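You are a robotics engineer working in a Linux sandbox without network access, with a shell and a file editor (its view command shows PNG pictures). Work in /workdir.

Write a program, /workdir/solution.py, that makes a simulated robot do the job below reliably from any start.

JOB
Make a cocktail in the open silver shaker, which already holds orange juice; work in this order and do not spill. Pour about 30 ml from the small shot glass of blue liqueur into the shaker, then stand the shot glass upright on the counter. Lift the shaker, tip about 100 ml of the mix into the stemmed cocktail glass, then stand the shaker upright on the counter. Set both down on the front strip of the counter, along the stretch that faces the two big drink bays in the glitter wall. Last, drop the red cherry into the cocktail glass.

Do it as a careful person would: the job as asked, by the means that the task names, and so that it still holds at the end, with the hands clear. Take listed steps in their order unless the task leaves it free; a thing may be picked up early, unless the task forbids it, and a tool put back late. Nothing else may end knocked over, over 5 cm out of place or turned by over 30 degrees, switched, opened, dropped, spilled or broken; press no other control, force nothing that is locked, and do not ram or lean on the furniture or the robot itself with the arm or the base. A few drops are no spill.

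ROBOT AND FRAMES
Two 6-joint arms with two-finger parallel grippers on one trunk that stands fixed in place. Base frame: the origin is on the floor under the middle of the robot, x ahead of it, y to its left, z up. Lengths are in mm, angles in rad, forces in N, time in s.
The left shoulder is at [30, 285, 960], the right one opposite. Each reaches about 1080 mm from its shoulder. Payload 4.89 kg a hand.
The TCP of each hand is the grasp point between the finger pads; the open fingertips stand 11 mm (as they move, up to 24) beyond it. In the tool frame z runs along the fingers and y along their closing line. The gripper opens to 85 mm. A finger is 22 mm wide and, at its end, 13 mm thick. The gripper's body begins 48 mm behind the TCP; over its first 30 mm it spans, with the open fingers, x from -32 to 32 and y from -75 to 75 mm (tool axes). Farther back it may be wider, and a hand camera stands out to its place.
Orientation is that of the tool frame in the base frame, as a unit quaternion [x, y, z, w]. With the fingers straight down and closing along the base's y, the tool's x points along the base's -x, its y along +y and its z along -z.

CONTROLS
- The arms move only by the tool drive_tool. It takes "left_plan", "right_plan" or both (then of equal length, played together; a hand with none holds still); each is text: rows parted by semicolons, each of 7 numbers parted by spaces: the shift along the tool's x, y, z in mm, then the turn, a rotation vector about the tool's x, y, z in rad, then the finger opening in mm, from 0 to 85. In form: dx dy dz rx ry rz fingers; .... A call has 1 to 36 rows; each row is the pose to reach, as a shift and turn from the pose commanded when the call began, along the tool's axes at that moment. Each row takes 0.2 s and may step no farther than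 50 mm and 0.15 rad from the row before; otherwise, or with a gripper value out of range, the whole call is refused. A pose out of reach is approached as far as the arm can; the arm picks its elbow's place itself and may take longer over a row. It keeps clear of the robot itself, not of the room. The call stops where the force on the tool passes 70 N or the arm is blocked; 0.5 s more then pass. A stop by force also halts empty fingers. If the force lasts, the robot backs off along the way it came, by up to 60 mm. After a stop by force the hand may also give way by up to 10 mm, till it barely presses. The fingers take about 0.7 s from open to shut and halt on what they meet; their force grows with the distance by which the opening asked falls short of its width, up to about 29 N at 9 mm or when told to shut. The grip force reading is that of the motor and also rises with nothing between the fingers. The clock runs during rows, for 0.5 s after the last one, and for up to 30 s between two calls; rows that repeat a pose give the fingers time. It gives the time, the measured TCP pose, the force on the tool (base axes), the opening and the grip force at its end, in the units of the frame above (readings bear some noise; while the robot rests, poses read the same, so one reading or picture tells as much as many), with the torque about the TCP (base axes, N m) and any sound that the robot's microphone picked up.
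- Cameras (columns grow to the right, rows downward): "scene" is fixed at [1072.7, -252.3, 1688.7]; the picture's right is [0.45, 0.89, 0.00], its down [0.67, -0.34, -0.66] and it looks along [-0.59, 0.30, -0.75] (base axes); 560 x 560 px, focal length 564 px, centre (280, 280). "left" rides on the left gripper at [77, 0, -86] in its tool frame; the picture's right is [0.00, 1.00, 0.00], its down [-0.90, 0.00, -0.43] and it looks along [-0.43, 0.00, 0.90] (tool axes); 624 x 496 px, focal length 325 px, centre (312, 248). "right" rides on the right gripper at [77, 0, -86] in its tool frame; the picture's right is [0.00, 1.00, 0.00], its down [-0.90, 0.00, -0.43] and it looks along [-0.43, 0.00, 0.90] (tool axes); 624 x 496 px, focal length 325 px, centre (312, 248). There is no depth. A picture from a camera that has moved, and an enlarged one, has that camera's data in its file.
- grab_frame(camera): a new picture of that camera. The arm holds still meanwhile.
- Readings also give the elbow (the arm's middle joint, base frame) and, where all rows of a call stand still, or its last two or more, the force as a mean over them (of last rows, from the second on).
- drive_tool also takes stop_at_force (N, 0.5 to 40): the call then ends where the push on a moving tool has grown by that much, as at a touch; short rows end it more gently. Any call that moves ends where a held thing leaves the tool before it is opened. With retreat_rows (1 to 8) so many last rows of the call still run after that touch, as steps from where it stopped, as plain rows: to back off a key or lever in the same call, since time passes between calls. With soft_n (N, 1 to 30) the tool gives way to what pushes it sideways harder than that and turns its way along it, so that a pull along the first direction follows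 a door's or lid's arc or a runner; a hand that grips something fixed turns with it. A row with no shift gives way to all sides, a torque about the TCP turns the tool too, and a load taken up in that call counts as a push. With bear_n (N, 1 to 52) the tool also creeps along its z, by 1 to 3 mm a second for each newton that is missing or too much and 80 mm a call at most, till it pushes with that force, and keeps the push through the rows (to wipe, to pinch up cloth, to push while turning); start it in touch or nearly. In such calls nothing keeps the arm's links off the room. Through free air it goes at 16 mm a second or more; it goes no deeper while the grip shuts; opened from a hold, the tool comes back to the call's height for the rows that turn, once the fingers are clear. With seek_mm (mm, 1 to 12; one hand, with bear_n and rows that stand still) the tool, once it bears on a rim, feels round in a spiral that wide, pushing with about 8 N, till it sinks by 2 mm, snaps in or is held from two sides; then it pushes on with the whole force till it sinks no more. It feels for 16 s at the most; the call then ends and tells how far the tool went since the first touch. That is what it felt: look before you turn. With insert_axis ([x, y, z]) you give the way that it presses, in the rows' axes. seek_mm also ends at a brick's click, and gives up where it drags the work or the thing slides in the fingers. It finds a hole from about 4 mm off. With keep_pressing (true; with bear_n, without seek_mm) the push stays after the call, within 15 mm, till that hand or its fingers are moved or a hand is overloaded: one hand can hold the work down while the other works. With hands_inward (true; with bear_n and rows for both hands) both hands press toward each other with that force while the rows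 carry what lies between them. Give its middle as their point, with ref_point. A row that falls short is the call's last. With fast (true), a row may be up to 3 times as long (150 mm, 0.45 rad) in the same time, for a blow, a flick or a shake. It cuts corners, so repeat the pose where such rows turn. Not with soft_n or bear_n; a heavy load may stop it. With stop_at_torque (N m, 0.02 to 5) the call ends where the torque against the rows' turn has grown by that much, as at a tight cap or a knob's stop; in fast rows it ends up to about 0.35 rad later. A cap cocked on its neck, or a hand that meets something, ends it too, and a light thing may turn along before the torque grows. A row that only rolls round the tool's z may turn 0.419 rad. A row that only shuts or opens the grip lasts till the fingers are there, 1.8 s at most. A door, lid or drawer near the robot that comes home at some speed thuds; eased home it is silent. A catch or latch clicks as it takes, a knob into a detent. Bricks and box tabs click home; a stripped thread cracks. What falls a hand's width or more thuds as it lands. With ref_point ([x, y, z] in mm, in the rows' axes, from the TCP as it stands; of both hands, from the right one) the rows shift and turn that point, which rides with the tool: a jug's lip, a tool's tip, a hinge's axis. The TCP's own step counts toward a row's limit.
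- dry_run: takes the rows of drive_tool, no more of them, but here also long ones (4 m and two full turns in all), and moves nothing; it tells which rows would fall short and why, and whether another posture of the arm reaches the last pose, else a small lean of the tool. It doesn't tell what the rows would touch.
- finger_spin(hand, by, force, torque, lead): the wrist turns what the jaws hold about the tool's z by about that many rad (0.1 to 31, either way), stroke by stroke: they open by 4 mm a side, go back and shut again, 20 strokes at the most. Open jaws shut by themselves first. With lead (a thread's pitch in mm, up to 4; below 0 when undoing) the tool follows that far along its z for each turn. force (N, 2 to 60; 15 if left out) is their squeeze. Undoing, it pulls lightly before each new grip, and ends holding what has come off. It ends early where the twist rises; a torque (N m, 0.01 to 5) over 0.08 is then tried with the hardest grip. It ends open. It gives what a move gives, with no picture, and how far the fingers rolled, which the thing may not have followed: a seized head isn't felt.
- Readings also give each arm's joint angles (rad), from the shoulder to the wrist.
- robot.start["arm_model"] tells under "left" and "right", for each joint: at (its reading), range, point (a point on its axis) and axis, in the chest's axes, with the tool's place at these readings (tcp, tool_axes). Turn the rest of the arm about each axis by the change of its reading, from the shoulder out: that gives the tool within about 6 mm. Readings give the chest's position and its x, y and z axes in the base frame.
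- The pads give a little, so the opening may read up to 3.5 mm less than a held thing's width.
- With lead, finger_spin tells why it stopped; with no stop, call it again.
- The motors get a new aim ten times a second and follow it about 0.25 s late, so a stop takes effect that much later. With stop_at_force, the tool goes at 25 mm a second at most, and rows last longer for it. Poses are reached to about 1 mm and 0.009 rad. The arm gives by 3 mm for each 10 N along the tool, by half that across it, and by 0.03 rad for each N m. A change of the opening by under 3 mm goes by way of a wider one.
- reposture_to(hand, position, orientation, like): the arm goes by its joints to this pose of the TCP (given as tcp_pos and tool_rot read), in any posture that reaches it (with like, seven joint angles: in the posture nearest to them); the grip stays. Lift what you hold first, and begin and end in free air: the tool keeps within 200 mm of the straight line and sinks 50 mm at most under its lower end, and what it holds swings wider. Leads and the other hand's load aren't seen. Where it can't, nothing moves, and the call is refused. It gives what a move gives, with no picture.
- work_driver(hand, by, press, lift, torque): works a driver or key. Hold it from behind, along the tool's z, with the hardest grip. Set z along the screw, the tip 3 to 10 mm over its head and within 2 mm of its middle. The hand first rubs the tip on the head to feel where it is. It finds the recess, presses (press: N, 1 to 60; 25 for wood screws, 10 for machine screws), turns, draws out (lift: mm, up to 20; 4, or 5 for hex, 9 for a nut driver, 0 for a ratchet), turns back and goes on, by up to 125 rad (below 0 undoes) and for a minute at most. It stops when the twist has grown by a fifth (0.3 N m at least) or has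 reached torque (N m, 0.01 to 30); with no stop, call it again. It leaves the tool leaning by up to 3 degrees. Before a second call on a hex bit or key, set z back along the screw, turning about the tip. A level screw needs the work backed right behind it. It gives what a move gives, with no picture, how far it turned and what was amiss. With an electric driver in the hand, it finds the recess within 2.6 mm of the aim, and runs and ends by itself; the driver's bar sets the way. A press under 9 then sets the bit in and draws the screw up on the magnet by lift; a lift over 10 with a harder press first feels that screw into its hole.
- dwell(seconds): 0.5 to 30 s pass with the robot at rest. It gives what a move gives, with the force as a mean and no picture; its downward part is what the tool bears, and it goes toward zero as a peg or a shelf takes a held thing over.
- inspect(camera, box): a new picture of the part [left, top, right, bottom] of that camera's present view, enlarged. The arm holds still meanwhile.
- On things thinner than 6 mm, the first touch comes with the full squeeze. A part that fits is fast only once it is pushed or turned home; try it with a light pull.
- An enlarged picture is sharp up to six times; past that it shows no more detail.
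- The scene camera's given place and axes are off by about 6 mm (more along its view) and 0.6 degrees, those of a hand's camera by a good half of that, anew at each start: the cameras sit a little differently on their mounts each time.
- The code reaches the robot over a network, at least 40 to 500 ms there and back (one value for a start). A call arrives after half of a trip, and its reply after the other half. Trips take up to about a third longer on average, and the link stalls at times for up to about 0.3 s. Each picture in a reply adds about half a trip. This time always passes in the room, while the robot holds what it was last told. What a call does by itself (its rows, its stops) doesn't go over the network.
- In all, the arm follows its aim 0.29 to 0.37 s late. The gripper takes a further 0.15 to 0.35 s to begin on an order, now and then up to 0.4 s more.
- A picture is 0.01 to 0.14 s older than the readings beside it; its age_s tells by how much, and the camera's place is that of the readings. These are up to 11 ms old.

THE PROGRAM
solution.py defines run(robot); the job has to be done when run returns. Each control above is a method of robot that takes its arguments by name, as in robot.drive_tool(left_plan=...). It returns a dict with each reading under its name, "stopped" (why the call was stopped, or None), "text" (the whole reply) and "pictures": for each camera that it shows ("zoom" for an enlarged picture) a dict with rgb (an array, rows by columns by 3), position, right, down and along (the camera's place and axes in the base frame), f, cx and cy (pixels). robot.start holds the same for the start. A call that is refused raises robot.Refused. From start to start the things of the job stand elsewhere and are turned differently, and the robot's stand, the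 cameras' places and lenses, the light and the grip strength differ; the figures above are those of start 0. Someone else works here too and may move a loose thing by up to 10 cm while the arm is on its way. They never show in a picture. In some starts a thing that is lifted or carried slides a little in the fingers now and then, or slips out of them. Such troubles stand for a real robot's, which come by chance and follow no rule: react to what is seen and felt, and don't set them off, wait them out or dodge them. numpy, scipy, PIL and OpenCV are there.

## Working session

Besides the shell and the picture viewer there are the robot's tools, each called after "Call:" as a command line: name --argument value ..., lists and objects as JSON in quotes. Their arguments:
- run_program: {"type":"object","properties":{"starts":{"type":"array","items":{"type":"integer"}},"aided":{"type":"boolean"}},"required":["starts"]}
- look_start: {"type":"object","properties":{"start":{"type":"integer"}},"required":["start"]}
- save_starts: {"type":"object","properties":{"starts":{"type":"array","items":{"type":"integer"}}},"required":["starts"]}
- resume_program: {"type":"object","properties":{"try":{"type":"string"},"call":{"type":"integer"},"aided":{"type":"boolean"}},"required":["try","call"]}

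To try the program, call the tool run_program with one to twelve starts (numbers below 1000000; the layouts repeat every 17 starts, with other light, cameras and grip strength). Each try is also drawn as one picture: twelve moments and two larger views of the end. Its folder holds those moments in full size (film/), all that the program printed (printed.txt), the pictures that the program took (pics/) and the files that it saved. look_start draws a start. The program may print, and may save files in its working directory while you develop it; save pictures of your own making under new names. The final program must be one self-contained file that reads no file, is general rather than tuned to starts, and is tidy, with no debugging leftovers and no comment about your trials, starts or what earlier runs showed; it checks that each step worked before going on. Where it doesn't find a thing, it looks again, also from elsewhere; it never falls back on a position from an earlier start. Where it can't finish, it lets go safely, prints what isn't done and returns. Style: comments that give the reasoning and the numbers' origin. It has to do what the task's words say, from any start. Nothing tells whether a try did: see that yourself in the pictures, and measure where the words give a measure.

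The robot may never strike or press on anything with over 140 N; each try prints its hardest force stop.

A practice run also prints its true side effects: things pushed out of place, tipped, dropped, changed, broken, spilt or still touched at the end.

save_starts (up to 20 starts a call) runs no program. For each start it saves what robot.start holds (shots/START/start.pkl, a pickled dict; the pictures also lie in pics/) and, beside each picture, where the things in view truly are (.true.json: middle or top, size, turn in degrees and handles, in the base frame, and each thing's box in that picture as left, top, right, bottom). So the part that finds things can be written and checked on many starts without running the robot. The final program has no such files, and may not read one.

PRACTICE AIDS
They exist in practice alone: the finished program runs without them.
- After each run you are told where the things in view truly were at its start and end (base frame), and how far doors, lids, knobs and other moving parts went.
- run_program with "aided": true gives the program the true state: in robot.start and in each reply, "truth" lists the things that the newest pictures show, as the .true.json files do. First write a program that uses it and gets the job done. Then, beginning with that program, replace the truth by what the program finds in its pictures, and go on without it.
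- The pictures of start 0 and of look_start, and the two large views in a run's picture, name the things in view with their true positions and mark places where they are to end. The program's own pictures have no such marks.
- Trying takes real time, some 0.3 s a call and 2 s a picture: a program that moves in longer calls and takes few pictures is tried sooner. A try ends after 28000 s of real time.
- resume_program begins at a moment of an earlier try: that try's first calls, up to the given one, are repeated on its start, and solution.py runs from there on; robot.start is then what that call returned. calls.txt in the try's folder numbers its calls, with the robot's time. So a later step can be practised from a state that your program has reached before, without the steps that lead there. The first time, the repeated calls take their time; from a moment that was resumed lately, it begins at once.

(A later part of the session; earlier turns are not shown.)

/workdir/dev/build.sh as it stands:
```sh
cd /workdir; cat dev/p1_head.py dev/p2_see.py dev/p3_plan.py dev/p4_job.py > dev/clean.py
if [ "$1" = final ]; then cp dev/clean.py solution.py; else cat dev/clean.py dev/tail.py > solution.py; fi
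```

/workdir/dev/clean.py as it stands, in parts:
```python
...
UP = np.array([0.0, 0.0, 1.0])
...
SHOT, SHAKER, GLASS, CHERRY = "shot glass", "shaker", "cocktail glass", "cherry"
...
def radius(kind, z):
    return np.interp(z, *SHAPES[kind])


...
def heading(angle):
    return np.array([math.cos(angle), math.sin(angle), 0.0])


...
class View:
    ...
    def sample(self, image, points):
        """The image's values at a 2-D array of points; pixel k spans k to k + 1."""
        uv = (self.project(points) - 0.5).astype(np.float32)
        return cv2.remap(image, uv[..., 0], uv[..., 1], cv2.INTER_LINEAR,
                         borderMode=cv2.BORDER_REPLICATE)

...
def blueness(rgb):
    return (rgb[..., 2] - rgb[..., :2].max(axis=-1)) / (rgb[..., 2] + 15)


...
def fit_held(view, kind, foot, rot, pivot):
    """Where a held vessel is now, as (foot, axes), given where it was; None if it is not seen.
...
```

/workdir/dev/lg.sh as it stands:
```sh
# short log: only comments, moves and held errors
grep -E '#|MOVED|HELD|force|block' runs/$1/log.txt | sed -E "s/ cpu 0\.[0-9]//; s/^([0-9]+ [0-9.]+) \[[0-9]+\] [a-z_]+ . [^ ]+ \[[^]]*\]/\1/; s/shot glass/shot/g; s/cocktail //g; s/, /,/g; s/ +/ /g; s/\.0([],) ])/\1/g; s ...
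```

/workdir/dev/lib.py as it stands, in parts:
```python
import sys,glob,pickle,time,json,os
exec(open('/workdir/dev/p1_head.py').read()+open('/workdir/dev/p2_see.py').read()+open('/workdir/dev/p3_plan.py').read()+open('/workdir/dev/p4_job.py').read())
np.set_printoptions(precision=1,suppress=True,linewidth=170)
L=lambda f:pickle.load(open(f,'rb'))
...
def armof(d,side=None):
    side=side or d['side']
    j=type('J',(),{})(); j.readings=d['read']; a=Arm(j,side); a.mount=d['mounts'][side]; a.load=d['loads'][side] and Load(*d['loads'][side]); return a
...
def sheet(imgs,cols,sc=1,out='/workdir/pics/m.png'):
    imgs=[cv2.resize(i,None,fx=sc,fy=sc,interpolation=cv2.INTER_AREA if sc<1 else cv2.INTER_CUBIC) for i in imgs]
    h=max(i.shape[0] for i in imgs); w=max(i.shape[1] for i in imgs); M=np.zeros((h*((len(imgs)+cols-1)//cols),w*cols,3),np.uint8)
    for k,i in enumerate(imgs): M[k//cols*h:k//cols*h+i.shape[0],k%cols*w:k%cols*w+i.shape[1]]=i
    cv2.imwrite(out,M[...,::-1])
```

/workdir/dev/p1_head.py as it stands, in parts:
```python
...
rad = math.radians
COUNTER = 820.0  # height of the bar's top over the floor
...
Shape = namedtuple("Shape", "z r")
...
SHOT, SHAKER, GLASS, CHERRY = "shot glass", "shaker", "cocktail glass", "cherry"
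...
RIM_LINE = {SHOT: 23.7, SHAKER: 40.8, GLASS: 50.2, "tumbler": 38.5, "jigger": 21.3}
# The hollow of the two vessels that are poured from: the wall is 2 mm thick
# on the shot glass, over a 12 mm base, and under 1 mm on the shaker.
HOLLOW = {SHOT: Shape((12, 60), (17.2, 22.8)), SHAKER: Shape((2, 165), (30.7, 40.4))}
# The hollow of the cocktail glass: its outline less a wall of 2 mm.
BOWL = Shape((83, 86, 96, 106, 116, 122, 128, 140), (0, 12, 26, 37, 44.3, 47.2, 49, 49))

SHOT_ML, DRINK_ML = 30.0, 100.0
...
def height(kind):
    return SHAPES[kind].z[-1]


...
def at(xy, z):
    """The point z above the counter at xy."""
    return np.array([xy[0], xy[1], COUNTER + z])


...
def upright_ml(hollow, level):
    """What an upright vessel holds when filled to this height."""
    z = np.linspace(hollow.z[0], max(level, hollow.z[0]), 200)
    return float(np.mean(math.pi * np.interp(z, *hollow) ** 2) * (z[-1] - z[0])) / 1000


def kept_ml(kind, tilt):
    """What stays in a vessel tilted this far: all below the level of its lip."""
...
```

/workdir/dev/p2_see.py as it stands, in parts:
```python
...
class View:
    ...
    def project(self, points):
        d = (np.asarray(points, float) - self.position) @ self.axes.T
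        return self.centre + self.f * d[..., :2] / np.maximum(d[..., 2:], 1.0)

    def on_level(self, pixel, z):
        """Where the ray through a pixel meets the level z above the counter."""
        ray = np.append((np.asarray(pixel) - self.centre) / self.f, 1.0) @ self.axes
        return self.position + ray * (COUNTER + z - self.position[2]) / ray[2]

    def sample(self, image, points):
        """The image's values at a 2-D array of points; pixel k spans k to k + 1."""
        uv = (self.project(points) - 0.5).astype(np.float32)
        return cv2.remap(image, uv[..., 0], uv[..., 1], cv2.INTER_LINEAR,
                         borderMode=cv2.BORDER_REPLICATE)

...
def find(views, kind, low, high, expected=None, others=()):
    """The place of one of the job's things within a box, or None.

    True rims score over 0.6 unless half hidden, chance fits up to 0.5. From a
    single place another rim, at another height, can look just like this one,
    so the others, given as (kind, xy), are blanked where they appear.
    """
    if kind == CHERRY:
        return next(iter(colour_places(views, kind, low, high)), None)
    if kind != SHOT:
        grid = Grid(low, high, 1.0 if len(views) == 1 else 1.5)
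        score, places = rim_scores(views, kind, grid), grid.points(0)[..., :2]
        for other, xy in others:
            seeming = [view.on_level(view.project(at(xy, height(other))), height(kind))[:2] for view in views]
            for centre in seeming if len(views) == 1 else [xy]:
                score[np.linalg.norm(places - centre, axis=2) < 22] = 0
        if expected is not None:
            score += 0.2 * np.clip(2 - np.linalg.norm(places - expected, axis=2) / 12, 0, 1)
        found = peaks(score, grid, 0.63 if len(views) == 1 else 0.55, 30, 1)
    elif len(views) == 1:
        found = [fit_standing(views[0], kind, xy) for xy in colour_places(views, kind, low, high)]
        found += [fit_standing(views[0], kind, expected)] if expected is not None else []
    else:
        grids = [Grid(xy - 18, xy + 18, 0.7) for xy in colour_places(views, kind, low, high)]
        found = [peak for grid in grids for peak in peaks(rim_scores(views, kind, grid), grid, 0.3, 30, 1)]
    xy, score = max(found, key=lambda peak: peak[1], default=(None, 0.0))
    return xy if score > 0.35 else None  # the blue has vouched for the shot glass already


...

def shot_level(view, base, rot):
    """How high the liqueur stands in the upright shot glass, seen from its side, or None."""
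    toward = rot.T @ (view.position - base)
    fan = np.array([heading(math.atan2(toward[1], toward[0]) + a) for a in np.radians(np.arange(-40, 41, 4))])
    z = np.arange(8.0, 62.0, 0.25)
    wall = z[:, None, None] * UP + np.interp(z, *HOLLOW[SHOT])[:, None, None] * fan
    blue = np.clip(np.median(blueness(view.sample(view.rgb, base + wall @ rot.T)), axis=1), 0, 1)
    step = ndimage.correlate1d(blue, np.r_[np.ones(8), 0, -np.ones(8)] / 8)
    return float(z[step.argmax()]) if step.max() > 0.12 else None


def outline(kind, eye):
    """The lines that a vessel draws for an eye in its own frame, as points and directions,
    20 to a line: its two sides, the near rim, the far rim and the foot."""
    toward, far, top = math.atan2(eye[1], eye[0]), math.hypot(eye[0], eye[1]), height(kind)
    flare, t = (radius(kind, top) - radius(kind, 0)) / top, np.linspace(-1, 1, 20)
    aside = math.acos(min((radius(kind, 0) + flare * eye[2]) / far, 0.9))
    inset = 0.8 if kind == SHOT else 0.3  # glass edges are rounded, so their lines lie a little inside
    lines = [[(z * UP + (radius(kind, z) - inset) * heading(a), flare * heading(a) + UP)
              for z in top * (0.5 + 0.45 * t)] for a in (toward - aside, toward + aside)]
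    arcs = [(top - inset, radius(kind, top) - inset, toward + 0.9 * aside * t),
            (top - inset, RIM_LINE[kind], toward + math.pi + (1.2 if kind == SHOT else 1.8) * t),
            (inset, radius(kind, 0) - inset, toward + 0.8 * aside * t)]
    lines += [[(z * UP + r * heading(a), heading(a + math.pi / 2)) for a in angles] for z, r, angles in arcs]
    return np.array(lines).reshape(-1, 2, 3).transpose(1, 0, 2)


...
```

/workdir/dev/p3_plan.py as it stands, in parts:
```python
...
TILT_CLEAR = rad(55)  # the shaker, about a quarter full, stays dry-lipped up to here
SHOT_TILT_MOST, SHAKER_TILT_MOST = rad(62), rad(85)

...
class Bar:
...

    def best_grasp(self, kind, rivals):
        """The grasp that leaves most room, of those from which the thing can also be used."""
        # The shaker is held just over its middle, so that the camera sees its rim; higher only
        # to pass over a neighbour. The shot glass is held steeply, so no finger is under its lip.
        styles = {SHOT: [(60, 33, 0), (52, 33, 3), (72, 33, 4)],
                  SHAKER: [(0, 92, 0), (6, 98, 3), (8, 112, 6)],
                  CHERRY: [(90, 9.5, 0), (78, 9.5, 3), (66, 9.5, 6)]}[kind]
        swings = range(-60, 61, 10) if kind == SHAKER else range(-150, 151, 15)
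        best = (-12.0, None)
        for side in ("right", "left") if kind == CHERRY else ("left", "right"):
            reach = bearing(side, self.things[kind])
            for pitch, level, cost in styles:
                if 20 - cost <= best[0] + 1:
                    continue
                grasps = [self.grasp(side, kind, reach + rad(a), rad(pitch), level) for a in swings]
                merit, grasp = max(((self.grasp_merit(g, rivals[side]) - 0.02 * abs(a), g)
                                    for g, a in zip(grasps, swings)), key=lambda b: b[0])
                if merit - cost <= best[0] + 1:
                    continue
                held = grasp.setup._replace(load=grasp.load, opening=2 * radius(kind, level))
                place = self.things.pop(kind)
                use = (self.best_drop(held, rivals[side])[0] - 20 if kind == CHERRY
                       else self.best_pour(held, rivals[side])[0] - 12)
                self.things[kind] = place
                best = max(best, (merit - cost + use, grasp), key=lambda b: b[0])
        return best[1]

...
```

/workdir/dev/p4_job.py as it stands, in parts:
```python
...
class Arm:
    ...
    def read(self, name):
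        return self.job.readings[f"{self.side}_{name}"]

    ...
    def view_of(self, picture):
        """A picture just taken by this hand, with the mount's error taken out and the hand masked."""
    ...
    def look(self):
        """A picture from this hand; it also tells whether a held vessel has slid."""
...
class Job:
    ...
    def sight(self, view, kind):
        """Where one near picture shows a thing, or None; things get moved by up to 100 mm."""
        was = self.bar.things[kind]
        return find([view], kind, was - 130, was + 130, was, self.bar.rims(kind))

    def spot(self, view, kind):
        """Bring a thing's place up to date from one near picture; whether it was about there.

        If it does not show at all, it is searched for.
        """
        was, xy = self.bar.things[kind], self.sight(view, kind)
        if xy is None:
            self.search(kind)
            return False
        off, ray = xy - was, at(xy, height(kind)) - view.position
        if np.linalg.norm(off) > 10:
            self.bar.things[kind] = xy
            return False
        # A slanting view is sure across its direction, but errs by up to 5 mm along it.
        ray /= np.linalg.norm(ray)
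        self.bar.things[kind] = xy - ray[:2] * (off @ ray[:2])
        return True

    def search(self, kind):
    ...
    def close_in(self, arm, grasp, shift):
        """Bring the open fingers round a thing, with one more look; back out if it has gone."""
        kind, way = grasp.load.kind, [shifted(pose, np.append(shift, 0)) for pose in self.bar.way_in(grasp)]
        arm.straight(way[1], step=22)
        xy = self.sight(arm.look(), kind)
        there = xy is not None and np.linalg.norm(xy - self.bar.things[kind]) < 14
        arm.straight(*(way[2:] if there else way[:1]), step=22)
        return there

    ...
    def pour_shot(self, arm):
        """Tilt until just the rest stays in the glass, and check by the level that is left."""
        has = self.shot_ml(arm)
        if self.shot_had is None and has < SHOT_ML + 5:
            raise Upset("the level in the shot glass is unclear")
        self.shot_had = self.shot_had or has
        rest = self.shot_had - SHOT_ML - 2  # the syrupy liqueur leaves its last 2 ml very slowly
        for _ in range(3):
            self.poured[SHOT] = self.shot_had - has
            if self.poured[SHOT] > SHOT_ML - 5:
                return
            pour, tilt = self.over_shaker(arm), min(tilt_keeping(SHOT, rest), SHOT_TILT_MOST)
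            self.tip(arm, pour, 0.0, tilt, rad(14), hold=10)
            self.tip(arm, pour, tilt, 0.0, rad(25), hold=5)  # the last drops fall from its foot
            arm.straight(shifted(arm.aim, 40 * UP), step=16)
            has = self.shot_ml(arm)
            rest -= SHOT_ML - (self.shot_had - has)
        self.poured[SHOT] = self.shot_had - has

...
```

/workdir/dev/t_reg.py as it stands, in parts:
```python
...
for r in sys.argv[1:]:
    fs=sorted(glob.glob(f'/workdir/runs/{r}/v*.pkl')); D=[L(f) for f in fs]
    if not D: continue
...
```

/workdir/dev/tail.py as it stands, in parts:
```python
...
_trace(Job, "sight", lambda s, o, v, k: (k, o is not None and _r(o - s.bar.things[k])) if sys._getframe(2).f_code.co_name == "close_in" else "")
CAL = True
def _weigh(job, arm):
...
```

View /workdir/pics/m.png

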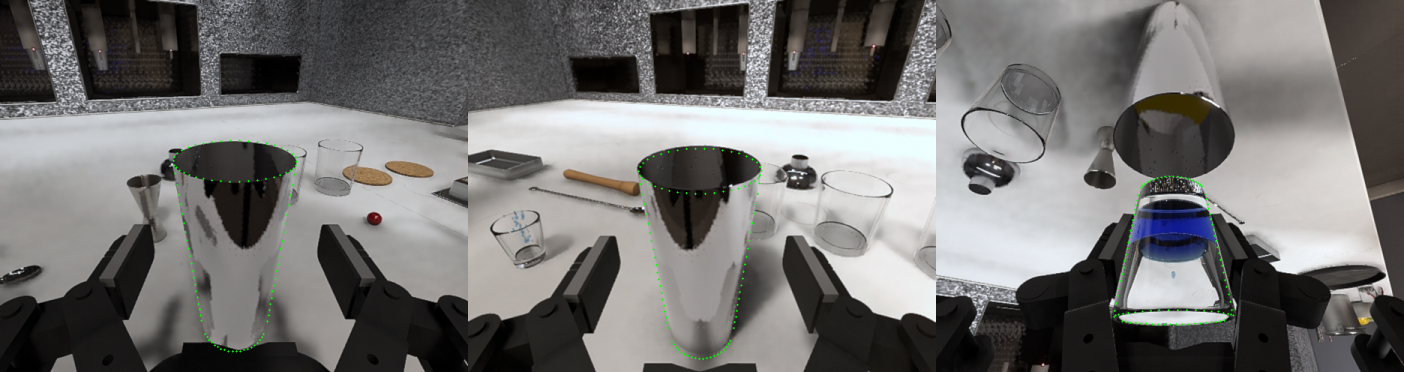

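```bash
cd /workdir && cat > dev/t_x.py <<'E'
exec(open('/workdir/dev/lib.py').read())
out=[]
for f in ['013_start5/v018','013_start5/v034','013_start7/v018','011_start0/v016','013_start9/v018']:
    fs=[g for g in sorted(glob.glob(f'/workdir/runs/{f[:10]}/v*.pkl')) if 'shot_ml' in L(g)['who']]
    d=L(fs[1 if f.endswith('34') else 0]); a=armof(d); v=a.view_of(d['pic']); p,R=a.measured
    foot,ax=fit_held(v,SHOT,p+R@a.load.offset,R@a.load.rot,p); e=ax.T@(v.position-foot); t=math.atan2(e[1],e[0]); far=math.hypot(e[0],e[1])
    # sheet through the tangent lines
    z,r=np.meshgrid(np.arange(66,-4,-.125),np.arange(-30,30,.125),indexing='ij')
    asd=np.arccos(np.abs(r)/far)*np.sign(r); P=np.stack([np.abs(r)*np.cos(t+asd),np.abs(r)*np.sin(t+asd),z],-1)
    img=v.sample(v.rgb,foot+P@ax.T); b=blueness(img)
    s=''
    for zz in (20,25,30,40,48):
        row=b[int((66-zz)*8)]; on=np.flatnonzero(row>0.5*np.percentile(row[160:320],50)); 
        on=on[(on>40)&(on<440)]
        s+=f' z{zz}: {(on[-1]-on[0])/16:.1f}/{radius(SHOT,zz):.1f}' if len(on) else ''
    zs=np.arange(5,25,.25); pr=[np.median(blueness(v.sample(v.rgb,foot+np.array([[q*UP+17.5*heading(t+k) for k in np.linspace(-.6,.6,15)]])@ax.T))) for q in zs]
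    print(f,e,s,'blue from',zs[np.argmax(np.array(pr)>0.5*max(pr))])
    img=np.clip(img*1.2,0,255).astype(np.uint8); img[::80,::4]=(0,255,0); img[::4,::80]=(0,255,0); out.append(img)
sheet(out[:3],3,.9)
E
python3 dev/t_x.py
```

```text
013_start5/v018 [-111.5   -1.6   70.8]  z20: 18.0/20.6 z25: 18.9/21.1 z30: 19.5/21.6 z40: 21.0/22.6 z48: 22.8/23.5 blue from 18.25
013_start5/v034 [-111.4   -1.4   70.7]  z20: 18.2/20.6 z25: 19.5/21.1 z30: 15.0/21.6 z40: 23.5/22.6 z48: 21.6/23.5 blue from 18.0
013_start7/v018 [-109.8    1.    68.9]  z20: 17.9/20.6 z25: 18.2/21.1 z30: 18.8/21.6 z40: 20.2/22.6 z48: 21.6/23.5 blue from 18.75
011_start0/v016 [-106.    -4.1   67.1]  z20: 17.3/20.6 z25: 17.9/21.1 z30: 18.3/21.6 z40: 20.8/22.6 z48: 21.3/23.5 blue from 18.25
013_start9/v018 [-108.6    0.6   68.9]  z20: 17.1/20.6 z25: 18.1/21.1 z30: 19.6/21.6 z40: 19.9/22.6 z48: 21.6/23.5 blue from 18.25
```

View /workdir/pics/m.png

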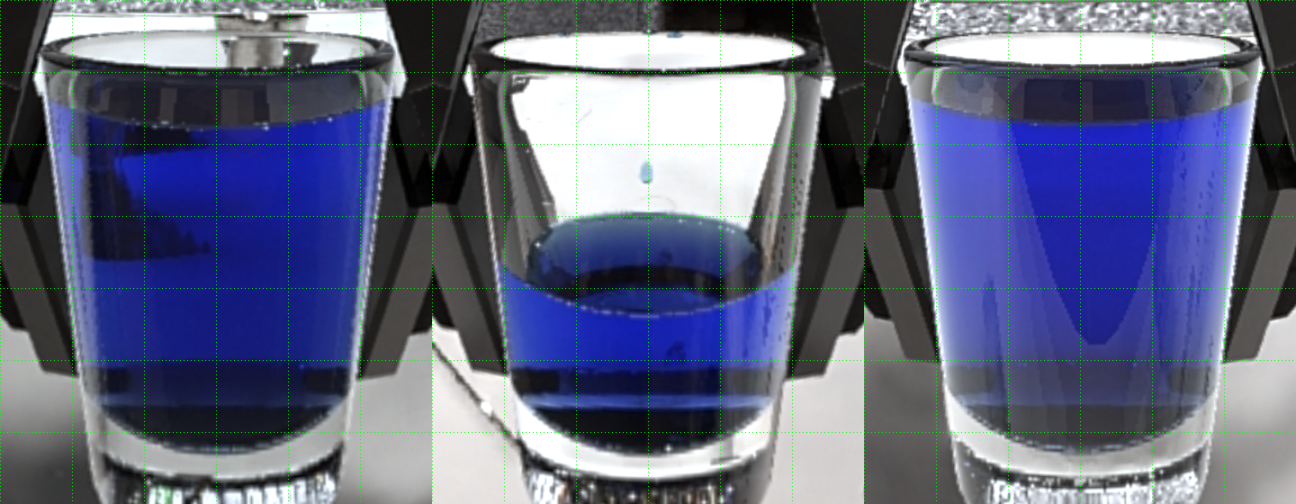

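```bash
cd /workdir && python3 - <<'E'
s=open('dev/p1_head.py').read()
a=s.index('# The hollow of the two vessels'); b=s.index('# The hollow of the cocktail glass')
s=s[:a]+'''# The hollow of the two vessels that are poured from. The shot glass has a 14 mm base and
# a wall of 3 to 4 mm, sized so that the volume at a level agrees with the liqueur's weight.
HOLLOW = {SHOT: Shape((14, 60), (16.0, 21.9)), SHAKER: Shape((2, 165), (30.7, 40.4))}
'''+s[b:]
open('dev/p1_head.py','w').write(s)
s=open('dev/p2_see.py').read()
a=s.index('def shot_level('); b=s.index('def outline(')
s=s[:a]+'''def shot_level(view, foot, rot):
    """How high the liqueur stands in the upright shot glass, seen from its side, or None.

    The level is where the blue ends on the near wall. The surface may look blue too,
    but its far edge curves the other way, so a wide fan of lines tells them apart.
    """
    toward = rot.T @ (view.position - foot)
    fan = np.array([heading(math.atan2(toward[1], toward[0]) + a) for a in np.radians(np.arange(-64, 65, 4))])
    z = np.arange(16.0, 60.0, 0.25)
    wall = z[:, None, None] * UP + (radius(SHOT, z) - 2)[:, None, None] * fan
    rgb = view.sample(view.rgb, foot + wall @ rot.T)
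    blue = np.clip(blueness(rgb), 0, 1)
    below_less_above = np.r_[np.ones(6), 0, -np.ones(6)] / 6
    fade = ndimage.correlate1d(blue, below_less_above, axis=0)
    edge = np.abs(ndimage.correlate1d(np.log(rgb + 20), below_less_above, axis=0)).max(axis=2)
    score = (np.clip(fade, -0.3, 0.3) + np.minimum(edge, 0.4) * (np.roll(blue, 6, axis=0) > 0.15)).mean(axis=1)
    return float(z[score.argmax()]) if score.max() > 0.25 else None


'''+s[b:]
s=s.replace('''        for other, xy in others:
            seeming = [view.on_level(view.project(at(xy, height(other))), height(kind))[:2] for view in views]
            for centre in seeming if len(views) == 1 else [xy]:
                score[np.linalg.norm(places - centre, axis=2) < 22] = 0
''','''        for other, xy in others:
            if len(views) == 1:
                eye = views[0].position
                scale = (eye[2] - COUNTER - height(kind)) / (eye[2] - COUNTER - height(other))
                if abs(scale * RIM_LINE[other] - RIM_LINE[kind]) > 0.25 * RIM_LINE[kind]:
                    continue
                xy = eye[:2] + scale * (xy - eye[:2])
            score[np.linalg.norm(places - xy, axis=2) < 22] = 0
''')
s=s.replace('''so the others, given as (kind, xy), are blanked where they appear.''','''so the others, given as (kind, xy), are blanked where they appear in its size.''')
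open('dev/p2_see.py','w').write(s)
s=open('dev/p2_see.py').read()
open('/tmp/p2dbg.py','w').write(s)
E
cat > dev/t_lev.py <<'E'
exec(open('/workdir/dev/lib.py').read())
src=open('/workdir/dev/p2_see.py').read(); exec(src[src.index('def shot_level'):src.index('def outline(')].replace('return float(z[score.argmax()]) if score.max() > 0.25 else None','k=score.argmax(); return z[k],round(float(score[k]),2),round(float(score[np.abs(z-z[k])>3].max()),2)'))
for r in sys.argv[1:]:
    s=r
    for f in sorted(glob.glob(f'/workdir/runs/{r}/v*.pkl')):
        d=L(f)
        if 'shot_ml' not in d['who']: continue
        a=armof(d); v=a.view_of(d['pic']); p,R=a.measured; fo=fit_held(v,SHOT,p+R@a.load.offset,R@a.load.rot,p)
        if fo: l=shot_level(v,*fo); s+=f' | {l[0]} {upright_ml(HOLLOW[SHOT],l[0]):.1f}ml {l[1]}/{l[2]}'
    print(s)
print([(t,round(kept_ml(SHOT,rad(t)),1)) for t in (15,20,54,56.6,60,62,64,66,68)])
E
python3 dev/t_lev.py $(ls runs | grep -E '^01')
```

```text
010_start0 | 53.5 42.9ml 0.69/0.15 | 47.75 35.2ml 0.63/0.47
010_start2
010_start4 | 53.0 42.2ml 0.69/0.22 | 23.0 7.8ml 0.23/0.05
010_start6
011_start0 | 53.25 42.5ml 0.69/0.16 | 33.25 18.0ml 0.69/0.2
011_start2 | 53.0 42.2ml 0.7/0.23 | 34.75 19.6ml 0.67/0.24 | 32.5 17.2ml 0.64/0.23
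011_start4 | 52.75 41.9ml 0.7/0.19 | 34.25 19.1ml 0.7/0.24 | 30.5 15.1ml 0.68/0.23
011_start6 | 52.0 40.8ml 0.68/0.34 | 32.5 17.2ml 0.6/0.23
012_start1 | 52.25 41.2ml 0.43/0.3 | 30.75 15.4ml 0.65/0.25
012_start3 | 52.75 41.9ml 0.7/0.4 | 32.5 17.2ml 0.61/0.26
012_start6 | 52.0 40.8ml 0.68/0.36 | 31.5 16.1ml 0.58/0.23
012_start9 | 52.5 41.5ml 0.7/0.33 | 30.25 14.8ml 0.63/0.25
013_start3 | 52.5 41.5ml 0.69/0.39 | 31.25 15.9ml 0.61/0.25
013_start5 | 52.5 41.5ml 0.64/0.34 | 30.5 15.1ml 0.62/0.26
013_start7 | 52.75 41.9ml 0.69/0.4 | 31.75 16.4ml 0.62/0.21
013_start9 | 52.25 41.2ml 0.7/0.3 | 31.0 15.6ml 0.65/0.24
[(15, 43.8), (20, 41.0), (54, 16.9), (56.6, 14.6), (60, 11.8), (62, 10.2), (64, 8.7), (66, 7.3), (68, 6.0)]
```

```bash
cd /workdir && python3 - <<'E'
def sub(f,a,b):
    s=open(f).read(); assert a in s,(f,a); open(f,'w').write(s.replace(a,b))
sub('dev/p1_head.py','''# The hollow of the cocktail glass: its outline less a wall of 2 mm.
BOWL = Shape((83, 86, 96, 106, 116, 122, 128, 140), (0, 12, 26, 37, 44.3, 47.2, 49, 49))''','''# The hollow of the cocktail glass: its outline less a wall of 2.5 mm, checked by weight too.
BOWL = Shape((83, 86, 96, 106, 116, 122, 128, 140), (0, 11.3, 25.3, 36.4, 43.8, 46.7, 48.5, 48.5))''')
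sub('dev/p3_plan.py','SHOT_TILT_MOST, SHAKER_TILT_MOST = rad(62), rad(85)','SHOT_TILT_MOST, SHAKER_TILT_MOST = rad(66), rad(85)')
sub('dev/p4_job.py',"rest = self.shot_had - SHOT_ML - 2  # the syrupy liqueur leaves its last 2 ml very slowly","rest = self.shot_had - SHOT_ML - 1  # the syrupy liqueur leaves its last ml very slowly")
sub('dev/p4_job.py','''        xy = self.sight(arm.look(), kind)
        there = xy is not None and np.linalg.norm(xy - self.bar.things[kind]) < 14
''','''        view, was = arm.look(), self.bar.things[kind]
        xy = self.sight(view, kind)
        there = xy is not None and np.linalg.norm(xy - was) < 20 and np.linalg.norm(view.across(kind, xy, was)) < 8
''')
sub('dev/p4_job.py','''        off, ray = xy - was, at(xy, height(kind)) - view.position
        if np.linalg.norm(off) > 10:
            self.bar.things[kind] = xy
            return False
        # A slanting view is sure across its direction, but errs by up to 5 mm along it.
        ray /= np.linalg.norm(ray)
        self.bar.things[kind] = xy - ray[:2] * (off @ ray[:2])
        return True
''','''        there = np.linalg.norm(xy - was) < 10
        self.bar.things[kind] = was + view.across(kind, xy, was)[:2] if there else xy
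        return there
''')
sub('dev/p2_see.py','''    def sample(self, image, points):''','''    def across(self, kind, xy, was):
        """The part of a thing's seeming shift that lies across the line of sight. That part
        is sure, while along the line a slanting view errs by 5 to 10 mm."""
        ray, shift = at(xy, height(kind)) - self.position, np.append(xy - was, 0)
        return shift - ray * (shift @ ray) / (ray @ ray)

    def sample(self, image, points):''')
sub('dev/tail.py','CAL = True','CAL = False')
E
sh dev/build.sh; python3 -c "import ast;ast.parse(open('/workdir/solution.py').read())"
```

```text
(no output)
```

Call:
run_program --starts '[5,8,10,11,12,13,14,15]' --aided true

```text
start 5: the program ran to its end; ended at 143 s after 57 calls; force stops 0; side effects: none; picture: runs/014_start5/film.png
truly, at the start (base frame, mm): shot glass middle [640.0, 118.0, 850.0], turned -176.0 degrees; cocktail shaker middle [712.0, -18.0, 903.0], turned 75.0 degrees; bar counter front top [780.0, 250.0, 820.0], turned -90.0 degrees; cocktail glass middle [641.0, -367.0, 890.0], turned 51.0 degrees; cocktail cherry middle [771.0, -285.0, 829.0], turned -31.0 degrees
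truly, at the end (base frame, mm): shot glass middle [787.0, 199.0, 850.0], turned -109.0 degrees; cocktail shaker middle [706.0, -25.0, 903.0], turned 74.0 degrees; bar counter front top [780.0, 250.0, 820.0], turned -90.0 degrees; cocktail glass middle [641.0, -367.0, 890.0], turned 51.0 degrees; cocktail cherry middle [771.0, -285.0, 829.0], turned -31.0 degrees; soda button middle [715.0, -540.0, 861.0], slid to -0.0 (shut 0.0, open 4.0); cola button middle [715.0, -599.0, 861.0], slid to -0.0 (shut 0.0, open 4.0)
truly, parts that move: soda button slides from 0 (shut) to 4 (open) mm: -0 at the start, -0 to -0 on the way, -0 at the end; top tool unit drawer slides from 0 (shut) to 475 (open) mm: 0 at the start, 0 to 0 on the way, 0 at the end; second tool unit drawer slides from 0 (shut) to 475 (open) mm: 0 at the start, 0 to 0 on the way, 0 at the end; cola button slides from 0 (shut) to 4 (open) mm: -0 at the start, -0 to -0 on the way, -0 at the end
Trying again: the left arm fell short: None.
Trying again: the left arm fell short: None.
Trying again: the left arm fell short: None.
Trying again: the left arm fell short: None.
Trying again: the left arm fell short: None.
Not done, because it went wrong five times: pouring the drink and standing the shaker; dropping in the cherry.
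Poured 30 ml of liqueur and 0 ml of the mix.

start 8: the program ran to its end; ended at 235 s after 108 calls; force stops 0; side effects: none; picture: runs/014_start8/film.png
truly, at the start (base frame, mm): shot glass middle [709.0, 222.0, 850.0], turned -99.0 degrees; cocktail shaker middle [820.0, 102.0, 903.0], turned 76.0 degrees; bar counter front top [830.0, 350.0, 820.0], turned -90.0 degrees; cocktail glass middle [694.0, -197.0, 890.0], turned 145.0 degrees; cocktail cherry middle [917.0, -262.0, 829.0], turned 92.0 degrees
truly, at the end (base frame, mm): shot glass middle [761.0, 322.0, 850.0], turned -35.0 degrees; cocktail shaker middle [825.0, 0.0, 903.0], turned 41.0 degrees; bar counter front top [830.0, 350.0, 820.0], turned -90.0 degrees; cocktail glass middle [694.0, -197.0, 890.0], turned 145.0 degrees; cocktail cherry middle [696.0, -200.0, 923.0], turned 80.0 degrees
truly, parts that move: soda button slides from 0 (shut) to 4 (open) mm: -0 at the start, -0 to -0 on the way, -0 at the end; cola button slides from 0 (shut) to 4 (open) mm: -0 at the start, -0 to -0 on the way, -0 at the end; top tool unit drawer slides from 0 (shut) to 475 (open) mm: 0 at the start, 0 to 0 on the way, 0 at the end; second tool unit drawer slides from 0 (shut) to 475 (open) mm: 0 at the start, 0 to 0 on the way, 0 at the end
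Trying again: the shaker slid in the fingers.
Poured 30 ml of liqueur and 103 ml of the mix.

start 10: the program ran to its end; ended at 132 s after 57 calls; force stops 0; side effects: none; picture: runs/014_start10/film.png
truly, at the start (base frame, mm): shot glass middle [805.0, 190.0, 850.0], turned 104.0 degrees; cocktail shaker middle [887.0, 3.0, 903.0], turned -156.0 degrees; bar counter front top [830.0, 300.0, 820.0], turned -90.0 degrees; cocktail glass middle [827.0, -227.0, 890.0], turned -16.0 degrees; cocktail cherry middle [799.0, -365.0, 829.0], turned -96.0 degrees
truly, at the end (base frame, mm): shot glass middle [762.0, 200.0, 850.0], turned 138.0 degrees; cocktail shaker middle [882.0, 2.0, 903.0], turned -158.0 degrees; bar counter front top [830.0, 300.0, 820.0], turned -90.0 degrees; cocktail glass middle [827.0, -227.0, 890.0], turned -16.0 degrees; cocktail cherry middle [799.0, -365.0, 829.0], turned -96.0 degrees; soda button middle [765.0, -490.0, 861.0], slid to -0.0 (shut 0.0, open 4.0); cola button middle [765.0, -549.0, 861.0], slid to -0.0 (shut 0.0, open 4.0)
truly, parts that move: soda button slides from 0 (shut) to 4 (open) mm: -0 at the start, -0 to -0 on the way, -0 at the end; top tool unit drawer slides from 0 (shut) to 475 (open) mm: 0 at the start, 0 to 0 on the way, 0 at the end; second tool unit drawer slides from 0 (shut) to 475 (open) mm: 0 at the start, 0 to 0 on the way, 0 at the end; cola button slides from 0 (shut) to 4 (open) mm: -0 at the start, -0 to -0 on the way, -0 at the end
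Trying again: the left arm fell short: None.
Trying again: the left arm fell short: None.
Trying again: the left arm fell short: None.
Trying again: the left arm fell short: None.
Trying again: the left arm fell short: None.
Not done, because it went wrong five times: pouring the drink and standing the shaker; dropping in the cherry.
Poured 30 ml of liqueur and 0 ml of the mix.

start 11: the program ran to its end; ended at 198 s after 104 calls; force stops 0; side effects: none; picture: runs/014_start11/film.png
truly, at the start (base frame, mm): shot glass middle [760.0, 505.0, 850.0], turned -110.0 degrees; cocktail shaker middle [819.0, 67.0, 903.0], turned 176.0 degrees; bar counter front top [830.0, 250.0, 820.0], turned -90.0 degrees; cocktail glass middle [717.0, -66.0, 890.0], turned 131.0 degrees; cocktail cherry middle [850.0, -312.0, 829.0], turned 145.0 degrees
truly, at the end (base frame, mm): shot glass middle [719.0, 273.0, 850.0], turned -67.0 degrees; cocktail shaker middle [778.0, 148.0, 903.0], turned 173.0 degrees; bar counter front top [830.0, 250.0, 820.0], turned -90.0 degrees; cocktail glass middle [717.0, -66.0, 890.0], turned 131.0 degrees
truly, parts that move: top tool unit drawer slides from 0 (shut) to 475 (open) mm: 0 at the start, 0 to 0 on the way, 0 at the end
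Trying again: the fingers did not shut on the shot glass.
Poured 30 ml of liqueur and 94 ml of the mix.

start 12: the program ran to its end; ended at 188 s after 90 calls; force stops 0; side effects: none; picture: runs/014_start12/film.png
truly, at the start (base frame, mm): shot glass middle [793.0, 428.0, 850.0], turned 33.0 degrees; cocktail shaker middle [737.0, 94.0, 903.0], turned -132.0 degrees; bar counter front top [830.0, 350.0, 820.0], turned -90.0 degrees; cocktail glass middle [767.0, -95.0, 890.0], turned -113.0 degrees; cocktail cherry middle [781.0, -245.0, 829.0], turned -45.0 degrees
truly, at the end (base frame, mm): shot glass middle [719.0, 325.0, 850.0], turned 67.0 degrees; cocktail shaker middle [790.0, 154.0, 903.0], turned -147.0 degrees; bar counter front top [830.0, 350.0, 820.0], turned -90.0 degrees; cocktail glass middle [768.0, -96.0, 890.0], turned -114.0 degrees; cocktail cherry middle [781.0, -245.0, 829.0], turned -45.0 degrees; soda button middle [765.0, -440.0, 861.0], slid to -0.0 (shut 0.0, open 4.0); cola button middle [765.0, -499.0, 861.0], slid to -0.0 (shut 0.0, open 4.0); mixer main switch middle [760.0, -572.0, 866.0], turned to 90.0 degrees (shut 0.0, open 90.0)
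truly, parts that move: soda button slides from 0 (shut) to 4 (open) mm: -0 at the start, -0 to -0 on the way, -0 at the end; cola button slides from 0 (shut) to 4 (open) mm: -0 at the start, -0 to -0 on the way, -0 at the end; top tool unit drawer slides from 0 (shut) to 475 (open) mm: 0 at the start, 0 to 0 on the way, 0 at the end; second tool unit drawer slides from 0 (shut) to 475 (open) mm: 0 at the start, 0 to 0 on the way, 0 at the end; mixer main switch turns from 0 (shut) to 90 (open) degrees: 90 at the start, 90 to 90 on the way, 90 at the end
Trying again: the right arm fell short: None.
Trying again: the right arm fell short: None.
Trying again: the right arm fell short: None.
Trying again: the right arm fell short: None.
Trying again: the right arm fell short: None.
Not done, because it went wrong five times: pouring the drink and standing the shaker; dropping in the cherry.
Poured 30 ml of liqueur and 103 ml of the mix.

start 13: the program ran to its end; ended at 193 s after 100 calls; force stops 0; side effects: none; picture: runs/014_start13/film.png
truly, at the start (base frame, mm): shot glass middle [693.0, 286.0, 850.0], turned 151.0 degrees; cocktail shaker middle [629.0, 123.0, 903.0], turned 30.0 degrees; bar counter front top [780.0, 350.0, 820.0], turned -90.0 degrees; cocktail glass middle [624.0, -51.0, 890.0], turned -95.0 degrees; cocktail cherry middle [711.0, -81.0, 829.0], turned -44.0 degrees
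truly, at the end (base frame, mm): shot glass middle [668.0, 350.0, 850.0], turned 152.0 degrees; cocktail shaker middle [788.0, 175.0, 903.0], turned 37.0 degrees; bar counter front top [780.0, 350.0, 820.0], turned -90.0 degrees; cocktail glass middle [624.0, -51.0, 890.0], turned -95.0 degrees; cocktail cherry middle [631.0, -49.0, 922.0], turned 61.0 degrees; soda button middle [715.0, -440.0, 861.0], slid to -0.0 (shut 0.0, open 4.0); cola button middle [715.0, -499.0, 861.0], slid to -0.0 (shut 0.0, open 4.0)
truly, parts that move: mixer main switch turns from 0 (shut) to 90 (open) degrees: 90 at the start, 90 to 90 on the way, 90 at the end; soda button slides from 0 (shut) to 4 (open) mm: -0 at the start, -0 to -0 on the way, -0 at the end; cola button slides from 0 (shut) to 4 (open) mm: -0 at the start, -0 to -0 on the way, -0 at the end; top tool unit drawer slides from 0 (shut) to 475 (open) mm: 0 at the start, 0 to 0 on the way, 0 at the end; second tool unit drawer slides from 0 (shut) to 475 (open) mm: 0 at the start, 0 to 0 on the way, 0 at the end
Poured 31 ml of liqueur and 102 ml of the mix.

start 14: the program ran to its end; ended at 130 s after 58 calls; force stops 0; side effects: none; picture: runs/014_start14/film.png
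truly, at the start (base frame, mm): shot glass middle [773.0, 295.0, 850.0], turned -13.0 degrees; cocktail shaker middle [830.0, 17.0, 903.0], turned -164.0 degrees; bar counter front top [830.0, 250.0, 820.0], turned -90.0 degrees; cocktail glass middle [760.0, -180.0, 890.0], turned -149.0 degrees; cocktail cherry middle [696.0, -294.0, 829.0], turned -176.0 degrees
truly, at the end (base frame, mm): shot glass middle [718.0, 225.0, 850.0], turned 28.0 degrees; cocktail shaker middle [821.0, 51.0, 903.0], turned -159.0 degrees; bar counter front top [830.0, 250.0, 820.0], turned -90.0 degrees; cocktail glass middle [760.0, -180.0, 890.0], turned -149.0 degrees; cocktail cherry middle [696.0, -294.0, 829.0], turned -176.0 degrees; soda button middle [765.0, -540.0, 861.0], slid to -0.0 (shut 0.0, open 4.0)
truly, parts that move: top tool unit drawer slides from 0 (shut) to 475 (open) mm: 0 at the start, 0 to 0 on the way, 0 at the end; second tool unit drawer slides from 0 (shut) to 475 (open) mm: 0 at the start, 0 to 0 on the way, 0 at the end; soda button slides from 0 (shut) to 4 (open) mm: -0 at the start, -0 to -0 on the way, -0 at the end
Trying again: the left arm fell short: None.
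Trying again: the left arm fell short: None.
Trying again: the left arm fell short: None.
Trying again: the left arm fell short: None.
Trying again: the left arm fell short: None.
Not done, because it went wrong five times: pouring the drink and standing the shaker; dropping in the cherry.
Poured 28 ml of liqueur and 0 ml of the mix.

start 15: the program ran to its end; ended at 306 s after 199 calls; force stops 0; side effects: none; picture: runs/014_start15/film.png
truly, at the start (base frame, mm): shot glass middle [713.0, 245.0, 850.0], turned -96.0 degrees; cocktail shaker middle [749.0, 330.0, 903.0], turned 173.0 degrees; bar counter front top [780.0, 300.0, 820.0], turned -90.0 degrees; cocktail glass middle [632.0, -206.0, 890.0], turned -111.0 degrees; cocktail cherry middle [777.0, -413.0, 829.0], turned -65.0 degrees
truly, at the end (base frame, mm): shot glass middle [746.0, 96.0, 850.0], turned -89.0 degrees; cocktail shaker middle [669.0, 26.0, 903.0], turned 131.0 degrees; bar counter front top [780.0, 300.0, 820.0], turned -90.0 degrees; cocktail glass middle [632.0, -206.0, 890.0], turned -111.0 degrees; cocktail cherry middle [777.0, -413.0, 829.0], turned -65.0 degrees; soda button middle [715.0, -490.0, 861.0], slid to -0.0 (shut 0.0, open 4.0)
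truly, parts that move: soda button slides from 0 (shut) to 4 (open) mm: -0 at the start, -0 to -0 on the way, -0 at the end; cola button slides from 0 (shut) to 4 (open) mm: -0 at the start, -0 to -0 on the way, -0 at the end; top tool unit drawer slides from 0 (shut) to 475 (open) mm: 0 at the start, 0 to 0 on the way, 0 at the end; second tool unit drawer slides from 0 (shut) to 475 (open) mm: 0 at the start, 0 to 0 on the way, 0 at the end; mixer main switch turns from 0 (shut) to 90 (open) degrees: 90 at the start, 90 to 90 on the way, 90 at the end; left stock cupboard door turns from 0 (shut) to 108 (open) degrees: 0 at the start, 0 to 0 on the way, 0 at the end
Trying again: the cherry does not stay put.
Trying again: the cherry does not stay put.
Trying again: the cherry does not stay put.
Trying again: the cherry does not stay put.
Trying again: the cherry does not stay put.
Not done, because it went wrong five times: dropping in the cherry.
Poured 31 ml of liqueur and 102 ml of the mix.
```

```bash
cd /workdir && for s in 5 10 12 14; do echo "=== $s"; grep -v '#' runs/014_start$s/log.txt | tail -17 | head -9 | awk '{$3="";print}' | sed 's/straight.travel.follow//; s/travel.follow//' | cut -c1-130; done; grep -h MOVED runs/014*/log.txt | cut -c1-220
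```

```text
=== 5
41 100.8  drive r take/close_in/ [714.0, -18.0, 911.0] 85.3
42 103.3  drive r take/fingers/follow [714.0, -18.0, 911.0] 72.7
43 105.3  drive r take/ [713.0, -19.0, 950.0] 72.7
44 105.3  grab_ r take/new/look [713.0, -19.0, 950.0] 72.7
45 111.8  drive l pour_drink/over_glass/go/ [540.0, -64.0, 1140.0] 84.7
46 113.6  drive l pour_drink/over_glass/go/ [540.0, -64.0, 1140.0] 84.7
47 115.8  drive l pour_drink/over_glass/go/ [561.0, -163.0, 1129.0] 84.7
48 117.5  drive l pour_drink/over_glass/go/ [561.0, -163.0, 1129.0] 84.7
49 119.2  drive l pour_drink/over_glass/go/ [561.0, -163.0, 1129.0] 84.7
=== 10
41 93.1  drive r take/close_in/ [889.0, 1.0, 914.0] 85.5
42 95.6  drive r take/fingers/follow [888.0, 1.0, 914.0] 74.1
43 97.4  drive r take/ [889.0, 0.0, 953.0] 74.1
44 97.4  grab_ r take/new/look [889.0, 0.0, 953.0] 74.1
45 103.3  drive l pour_drink/over_glass/go/ [676.0, -16.0, 1136.0] 84.6
46 105.0  drive l pour_drink/over_glass/go/ [677.0, -16.0, 1136.0] 84.6
47 106.8  drive l pour_drink/over_glass/go/ [677.0, -16.0, 1136.0] 84.6
48 108.5  drive l pour_drink/over_glass/go/ [677.0, -16.0, 1136.0] 84.6
49 110.4  drive l pour_drink/over_glass/go/ [677.0, -16.0, 1136.0] 84.6
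=== 12
74 146.9  inspe l pour_drink/new/read_glass/view_glass/look_closely [642.0, -29.0, 1115.0] 85.3
75 151.5  drive r pour_drink/new/tip/follow [791.0, -188.0, 995.0] 74.0
76 155.5  drive r pour_drink/new/tip/follow [788.0, -177.0, 1073.0] 74.0
77 155.5  inspe l pour_drink/new/read_glass/view_glass/look_closely [642.0, -29.0, 1115.0] 85.3
78 158.1  drive r stand/go/ [784.0, -68.0, 1034.0] 73.2
79 159.2  drive r stand/go/ [784.0, -67.0, 1034.0] 73.2
80 160.3  drive r stand/go/ [784.0, -67.0, 1034.0] 73.2
81 161.3  drive r stand/go/ [784.0, -67.0, 1034.0] 73.2
82 162.3  drive r stand/go/ [784.0, -67.0, 1034.0] 73.2
=== 14
42 93.8  drive r take/close_in/ [830.0, 18.0, 911.0] 85.4
43 96.1  drive r take/fingers/follow [830.0, 18.0, 911.0] 73.9
44 97.9  drive r take/ [831.0, 18.0, 952.0] 73.9
45 97.9  grab_ r take/new/look [831.0, 18.0, 952.0] 73.9
46 103.2  drive l pour_drink/over_glass/go/ [605.0, -1.0, 1133.0] 85.1
47 104.8  drive l pour_drink/over_glass/go/ [605.0, -1.0, 1134.0] 85.1
48 106.2  drive l pour_drink/over_glass/go/ [605.0, -1.0, 1134.0] 85.1
49 107.8  drive l pour_drink/over_glass/go/ [605.0, -1.0, 1134.0] 85.1
50 109.2  drive l pour_drink/over_glass/go/ [605.0, -1.0, 1134.0] 85.1
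88 171.9 [656] grab_ r garnish/take/close_in/new/look [849.0, -312.0, 846.0] 48.0    MOVED cherry [850.0, -312.0, 829.0]->[836.0, -213.0, 829.0]
```

```bash
cd /workdir && for s in 8 11 15; do echo "=== $s"; sh dev/lg.sh 014_start$s 90 | sed -E 's/ cpu [0-9.]+//g; s/read_glass 0.0\|//g; s/best_grasp/bg/g' | cut -c1-1500; done; sed -n 42,47p runs/014_start5/calls.txt | cut -c1-700
```

```text
=== 8
survey (622,[-315,1095],4,[[2,1],[1,1],[-1,1],[-0,3]])|bg (shot,left,[711,223,853],[0.5,-0.05,-0.87],20)|spot (shot,np.True_,[1.7,-0.1])|sight (shot,[-1.8,0.2])|shot_ml 42.2|spot (shaker,np.True_,[1,0.1])|tip 60.7|tip 0.0|shot_ml 12.3|31 73.7 48.6 touch row 17|spot (shot,np.True_,[1.5,1.9])|bg (shaker,left,[821,102,912],[0.97,-0.23,0],20)|spot (shaker,np.True_,[0.3,1])|sight (shaker,[-2.4,0.3])|44 104.7 78.5 err [-3,-0.9,-39.7] tilt 0 vs 0|look ([0.25,0.57,0.46],[-3,0.2,-39.3],[-1,0],39.4)|46 108.8 78.5 touch row 4|bg (shaker,left,[816,102,912],[0.97,-0.23,0],20)|spot (shaker,np.True_,[-0.1,1.2])|sight (shaker,[-2.8,0.4])|plan_drink ([-35,-90],0)|spot (glass,np.True_,[-1.5,2.3])|tip 55.0|tip 62.0|tip 67.1|tip 71.5|tip 76.0|read_glass 34.8|tip 80.0|read_glass 83.5|tip 80.3|read_glass 95.4|tip 55.0|tip 0.0|read_glass 103.1|88 190.3 72.1 err [-0.7,0.1,6.2] tilt 2 vs 0|look ([0.17,0.42,0.42],[1.8,-0.2,5.4],[1,0],6.1)|90 197.5 72.1 touch row 19|spot (shaker,np.True_,[-0.5,1.4])|bg (cherry,right,[913,-259,847],[0.21,0.01,-0.98],20)|spot (cherry,np.True_,[0.4,1.6])|sight (cherry,[1.8,-0.9])|spot (glass,np.True_,[-1.7,0.8])|spot (glass,np.True_,[-1.3,1.3])|
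=== 11
survey (620,[-435,975],4,[[5,2],[-1,1],[-2,1],[-2,1]])|bg (shot,left,[765,507,853],[0.48,0.15,-0.87],20)|spot (shot,np.True_,[4.2,1.7])|sight (shot,[-3,-1.5])|bg (shot,left,[764,507,853],[0.48,0.15,-0.87],20)|spot (shot,np.True_,[3.3,1.1])|sight (shot,[-2,-1.1])|shot_ml 42.2|spot (shaker,np.True_,[-1.1,1.1])|tip 60.7|tip 0.0|shot_ml 12.6|38 77.5 48.3 touch row 17|spot (shot,np.True_,[1.8,3.3])|bg (shaker,left,[818,68,912],[0.96,-0.27,0],20)|spot (shaker,np.True_,[-2.3,-0.6])|sight (shaker,[-5.1,1.2])|look ([0.45,0.43,0.46],[3.2,-0.7,-2.4],[1,0],4.6)|plan_drink ([-27,-90],20)|spot (glass,np.True_,[-1.5,0.5])|tip 55.0|tip 62.0|tip 67.1|tip 71.5|tip 76.0|read_glass 28.6|tip 80.5|read_glass 93.9|tip 55.0|tip 0.0|read_glass 93.9|80 158.1 73.7 touch row 18|spot (shaker,np.True_,[0.4,-0.3])|bg (cherry,right,[848,-311,846],[0,-0,-1],17.9)|spot (cherry,np.True_,[-0.9,0.1])|88 171.9 48 MOVED cherry [850,-312,829]->[836,-213,829]|sight (cherry,[-12.1,100.6])|bg (cherry,right,[849,-312,846],[0,-0,-1],19.1)|spot (cherry,np.False_,[-0,1])|bg (cherry,right,[836,-212,846],[0,0,-1],16.6)|spot (cherry,np.True_,[-0.4,1.1])|sight (cherry,[1.8,-0.5])|spot (glass,np.True_,[-1.8,0])|spot (glass,np.True_,[-1.9,0.5])|
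=== 15
survey (568,[-375,1035],4,[[4,3],[3,2],[2,-0],[4,-2]])|bg (shot,left,[717,248,853],[0.37,0.33,-0.87],20)|spot (shot,np.True_,[2.8,2.6])|sight (shot,[-2.5,-2.1])|shot_ml 41.2|20 33.4 48.1 err [-4,0.1,-0.4] tilt 1 vs 0|spot (shaker,np.True_,[1,1.5])|tip 62.1|tip 0.0|shot_ml 10.4|31 65.6 48.1 touch row 17|spot (shot,np.True_,[1.9,2.7])|bg (shaker,left,[750,332,912],[1,0.07,0],20)|spot (shaker,np.True_,[0.5,0.6])|sight (shaker,[-1.8,-0.2])|plan_drink ([-38,-90],0)|spot (glass,np.True_,[2.2,-0.4])|tip 55.0|tip 62.0|tip 67.1|tip 71.5|tip 76.0|read_glass 43.8|tip 79.2|read_glass 89.4|tip 79.4|read_glass 92.4|tip 79.6|read_glass 96.9|tip 55.0|tip 0.0|read_glass 101.5|80 157.1 74.2 touch row 18|spot (shaker,np.True_,[-0.2,0])|bg (cherry,right,[781,-415,846],[0,-0,-1],11.7)|spot (cherry,np.True_,[-1.1,-1])|sight (cherry,False)|bg (cherry,right,[776,-414,846],[0,-0,-1],12)|spot (cherry,np.True_,[-1,-0.8])|sight (cherry,False)|bg (cherry,right,[776,-414,846],[0,-0,-1],12)|spot (cherry,np.True_,[-0.9,-0.5])|sight (cherry,False)|bg (cherry,right,[776,-413,846],[0,-0,-1],12)|spot (cherry,np.True_,[-1,-0.6])|sight (cherry,False)|bg (cherry,right,[776,-414,846],[0,-0,-1],12)|spot (cherry,np.True_,[-0.9,-0.6])|sight (cherry,False)|bg (cherry,right,[776,-414,846],[0,-0,-1],12)|spot (cherry,np.True_,[-1.2,-0.7])|sight (cherry,False)|bg (cherry,right,[776,-414,846],[0,-0,-1],12)|spot (cherry,np.True_,[-1.1,-0.4])|sight (cherry,False)|bg (cherry,right,[776,-413,846],[0,-0,-1],12)|spot (cherry,np.T
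42 103.3 s drive_tool
43 105.3 s drive_tool
44 105.7 s grab_frame
45 111.8 s drive_tool
46 113.6 s drive_tool
47 115.8 s drive_tool
```

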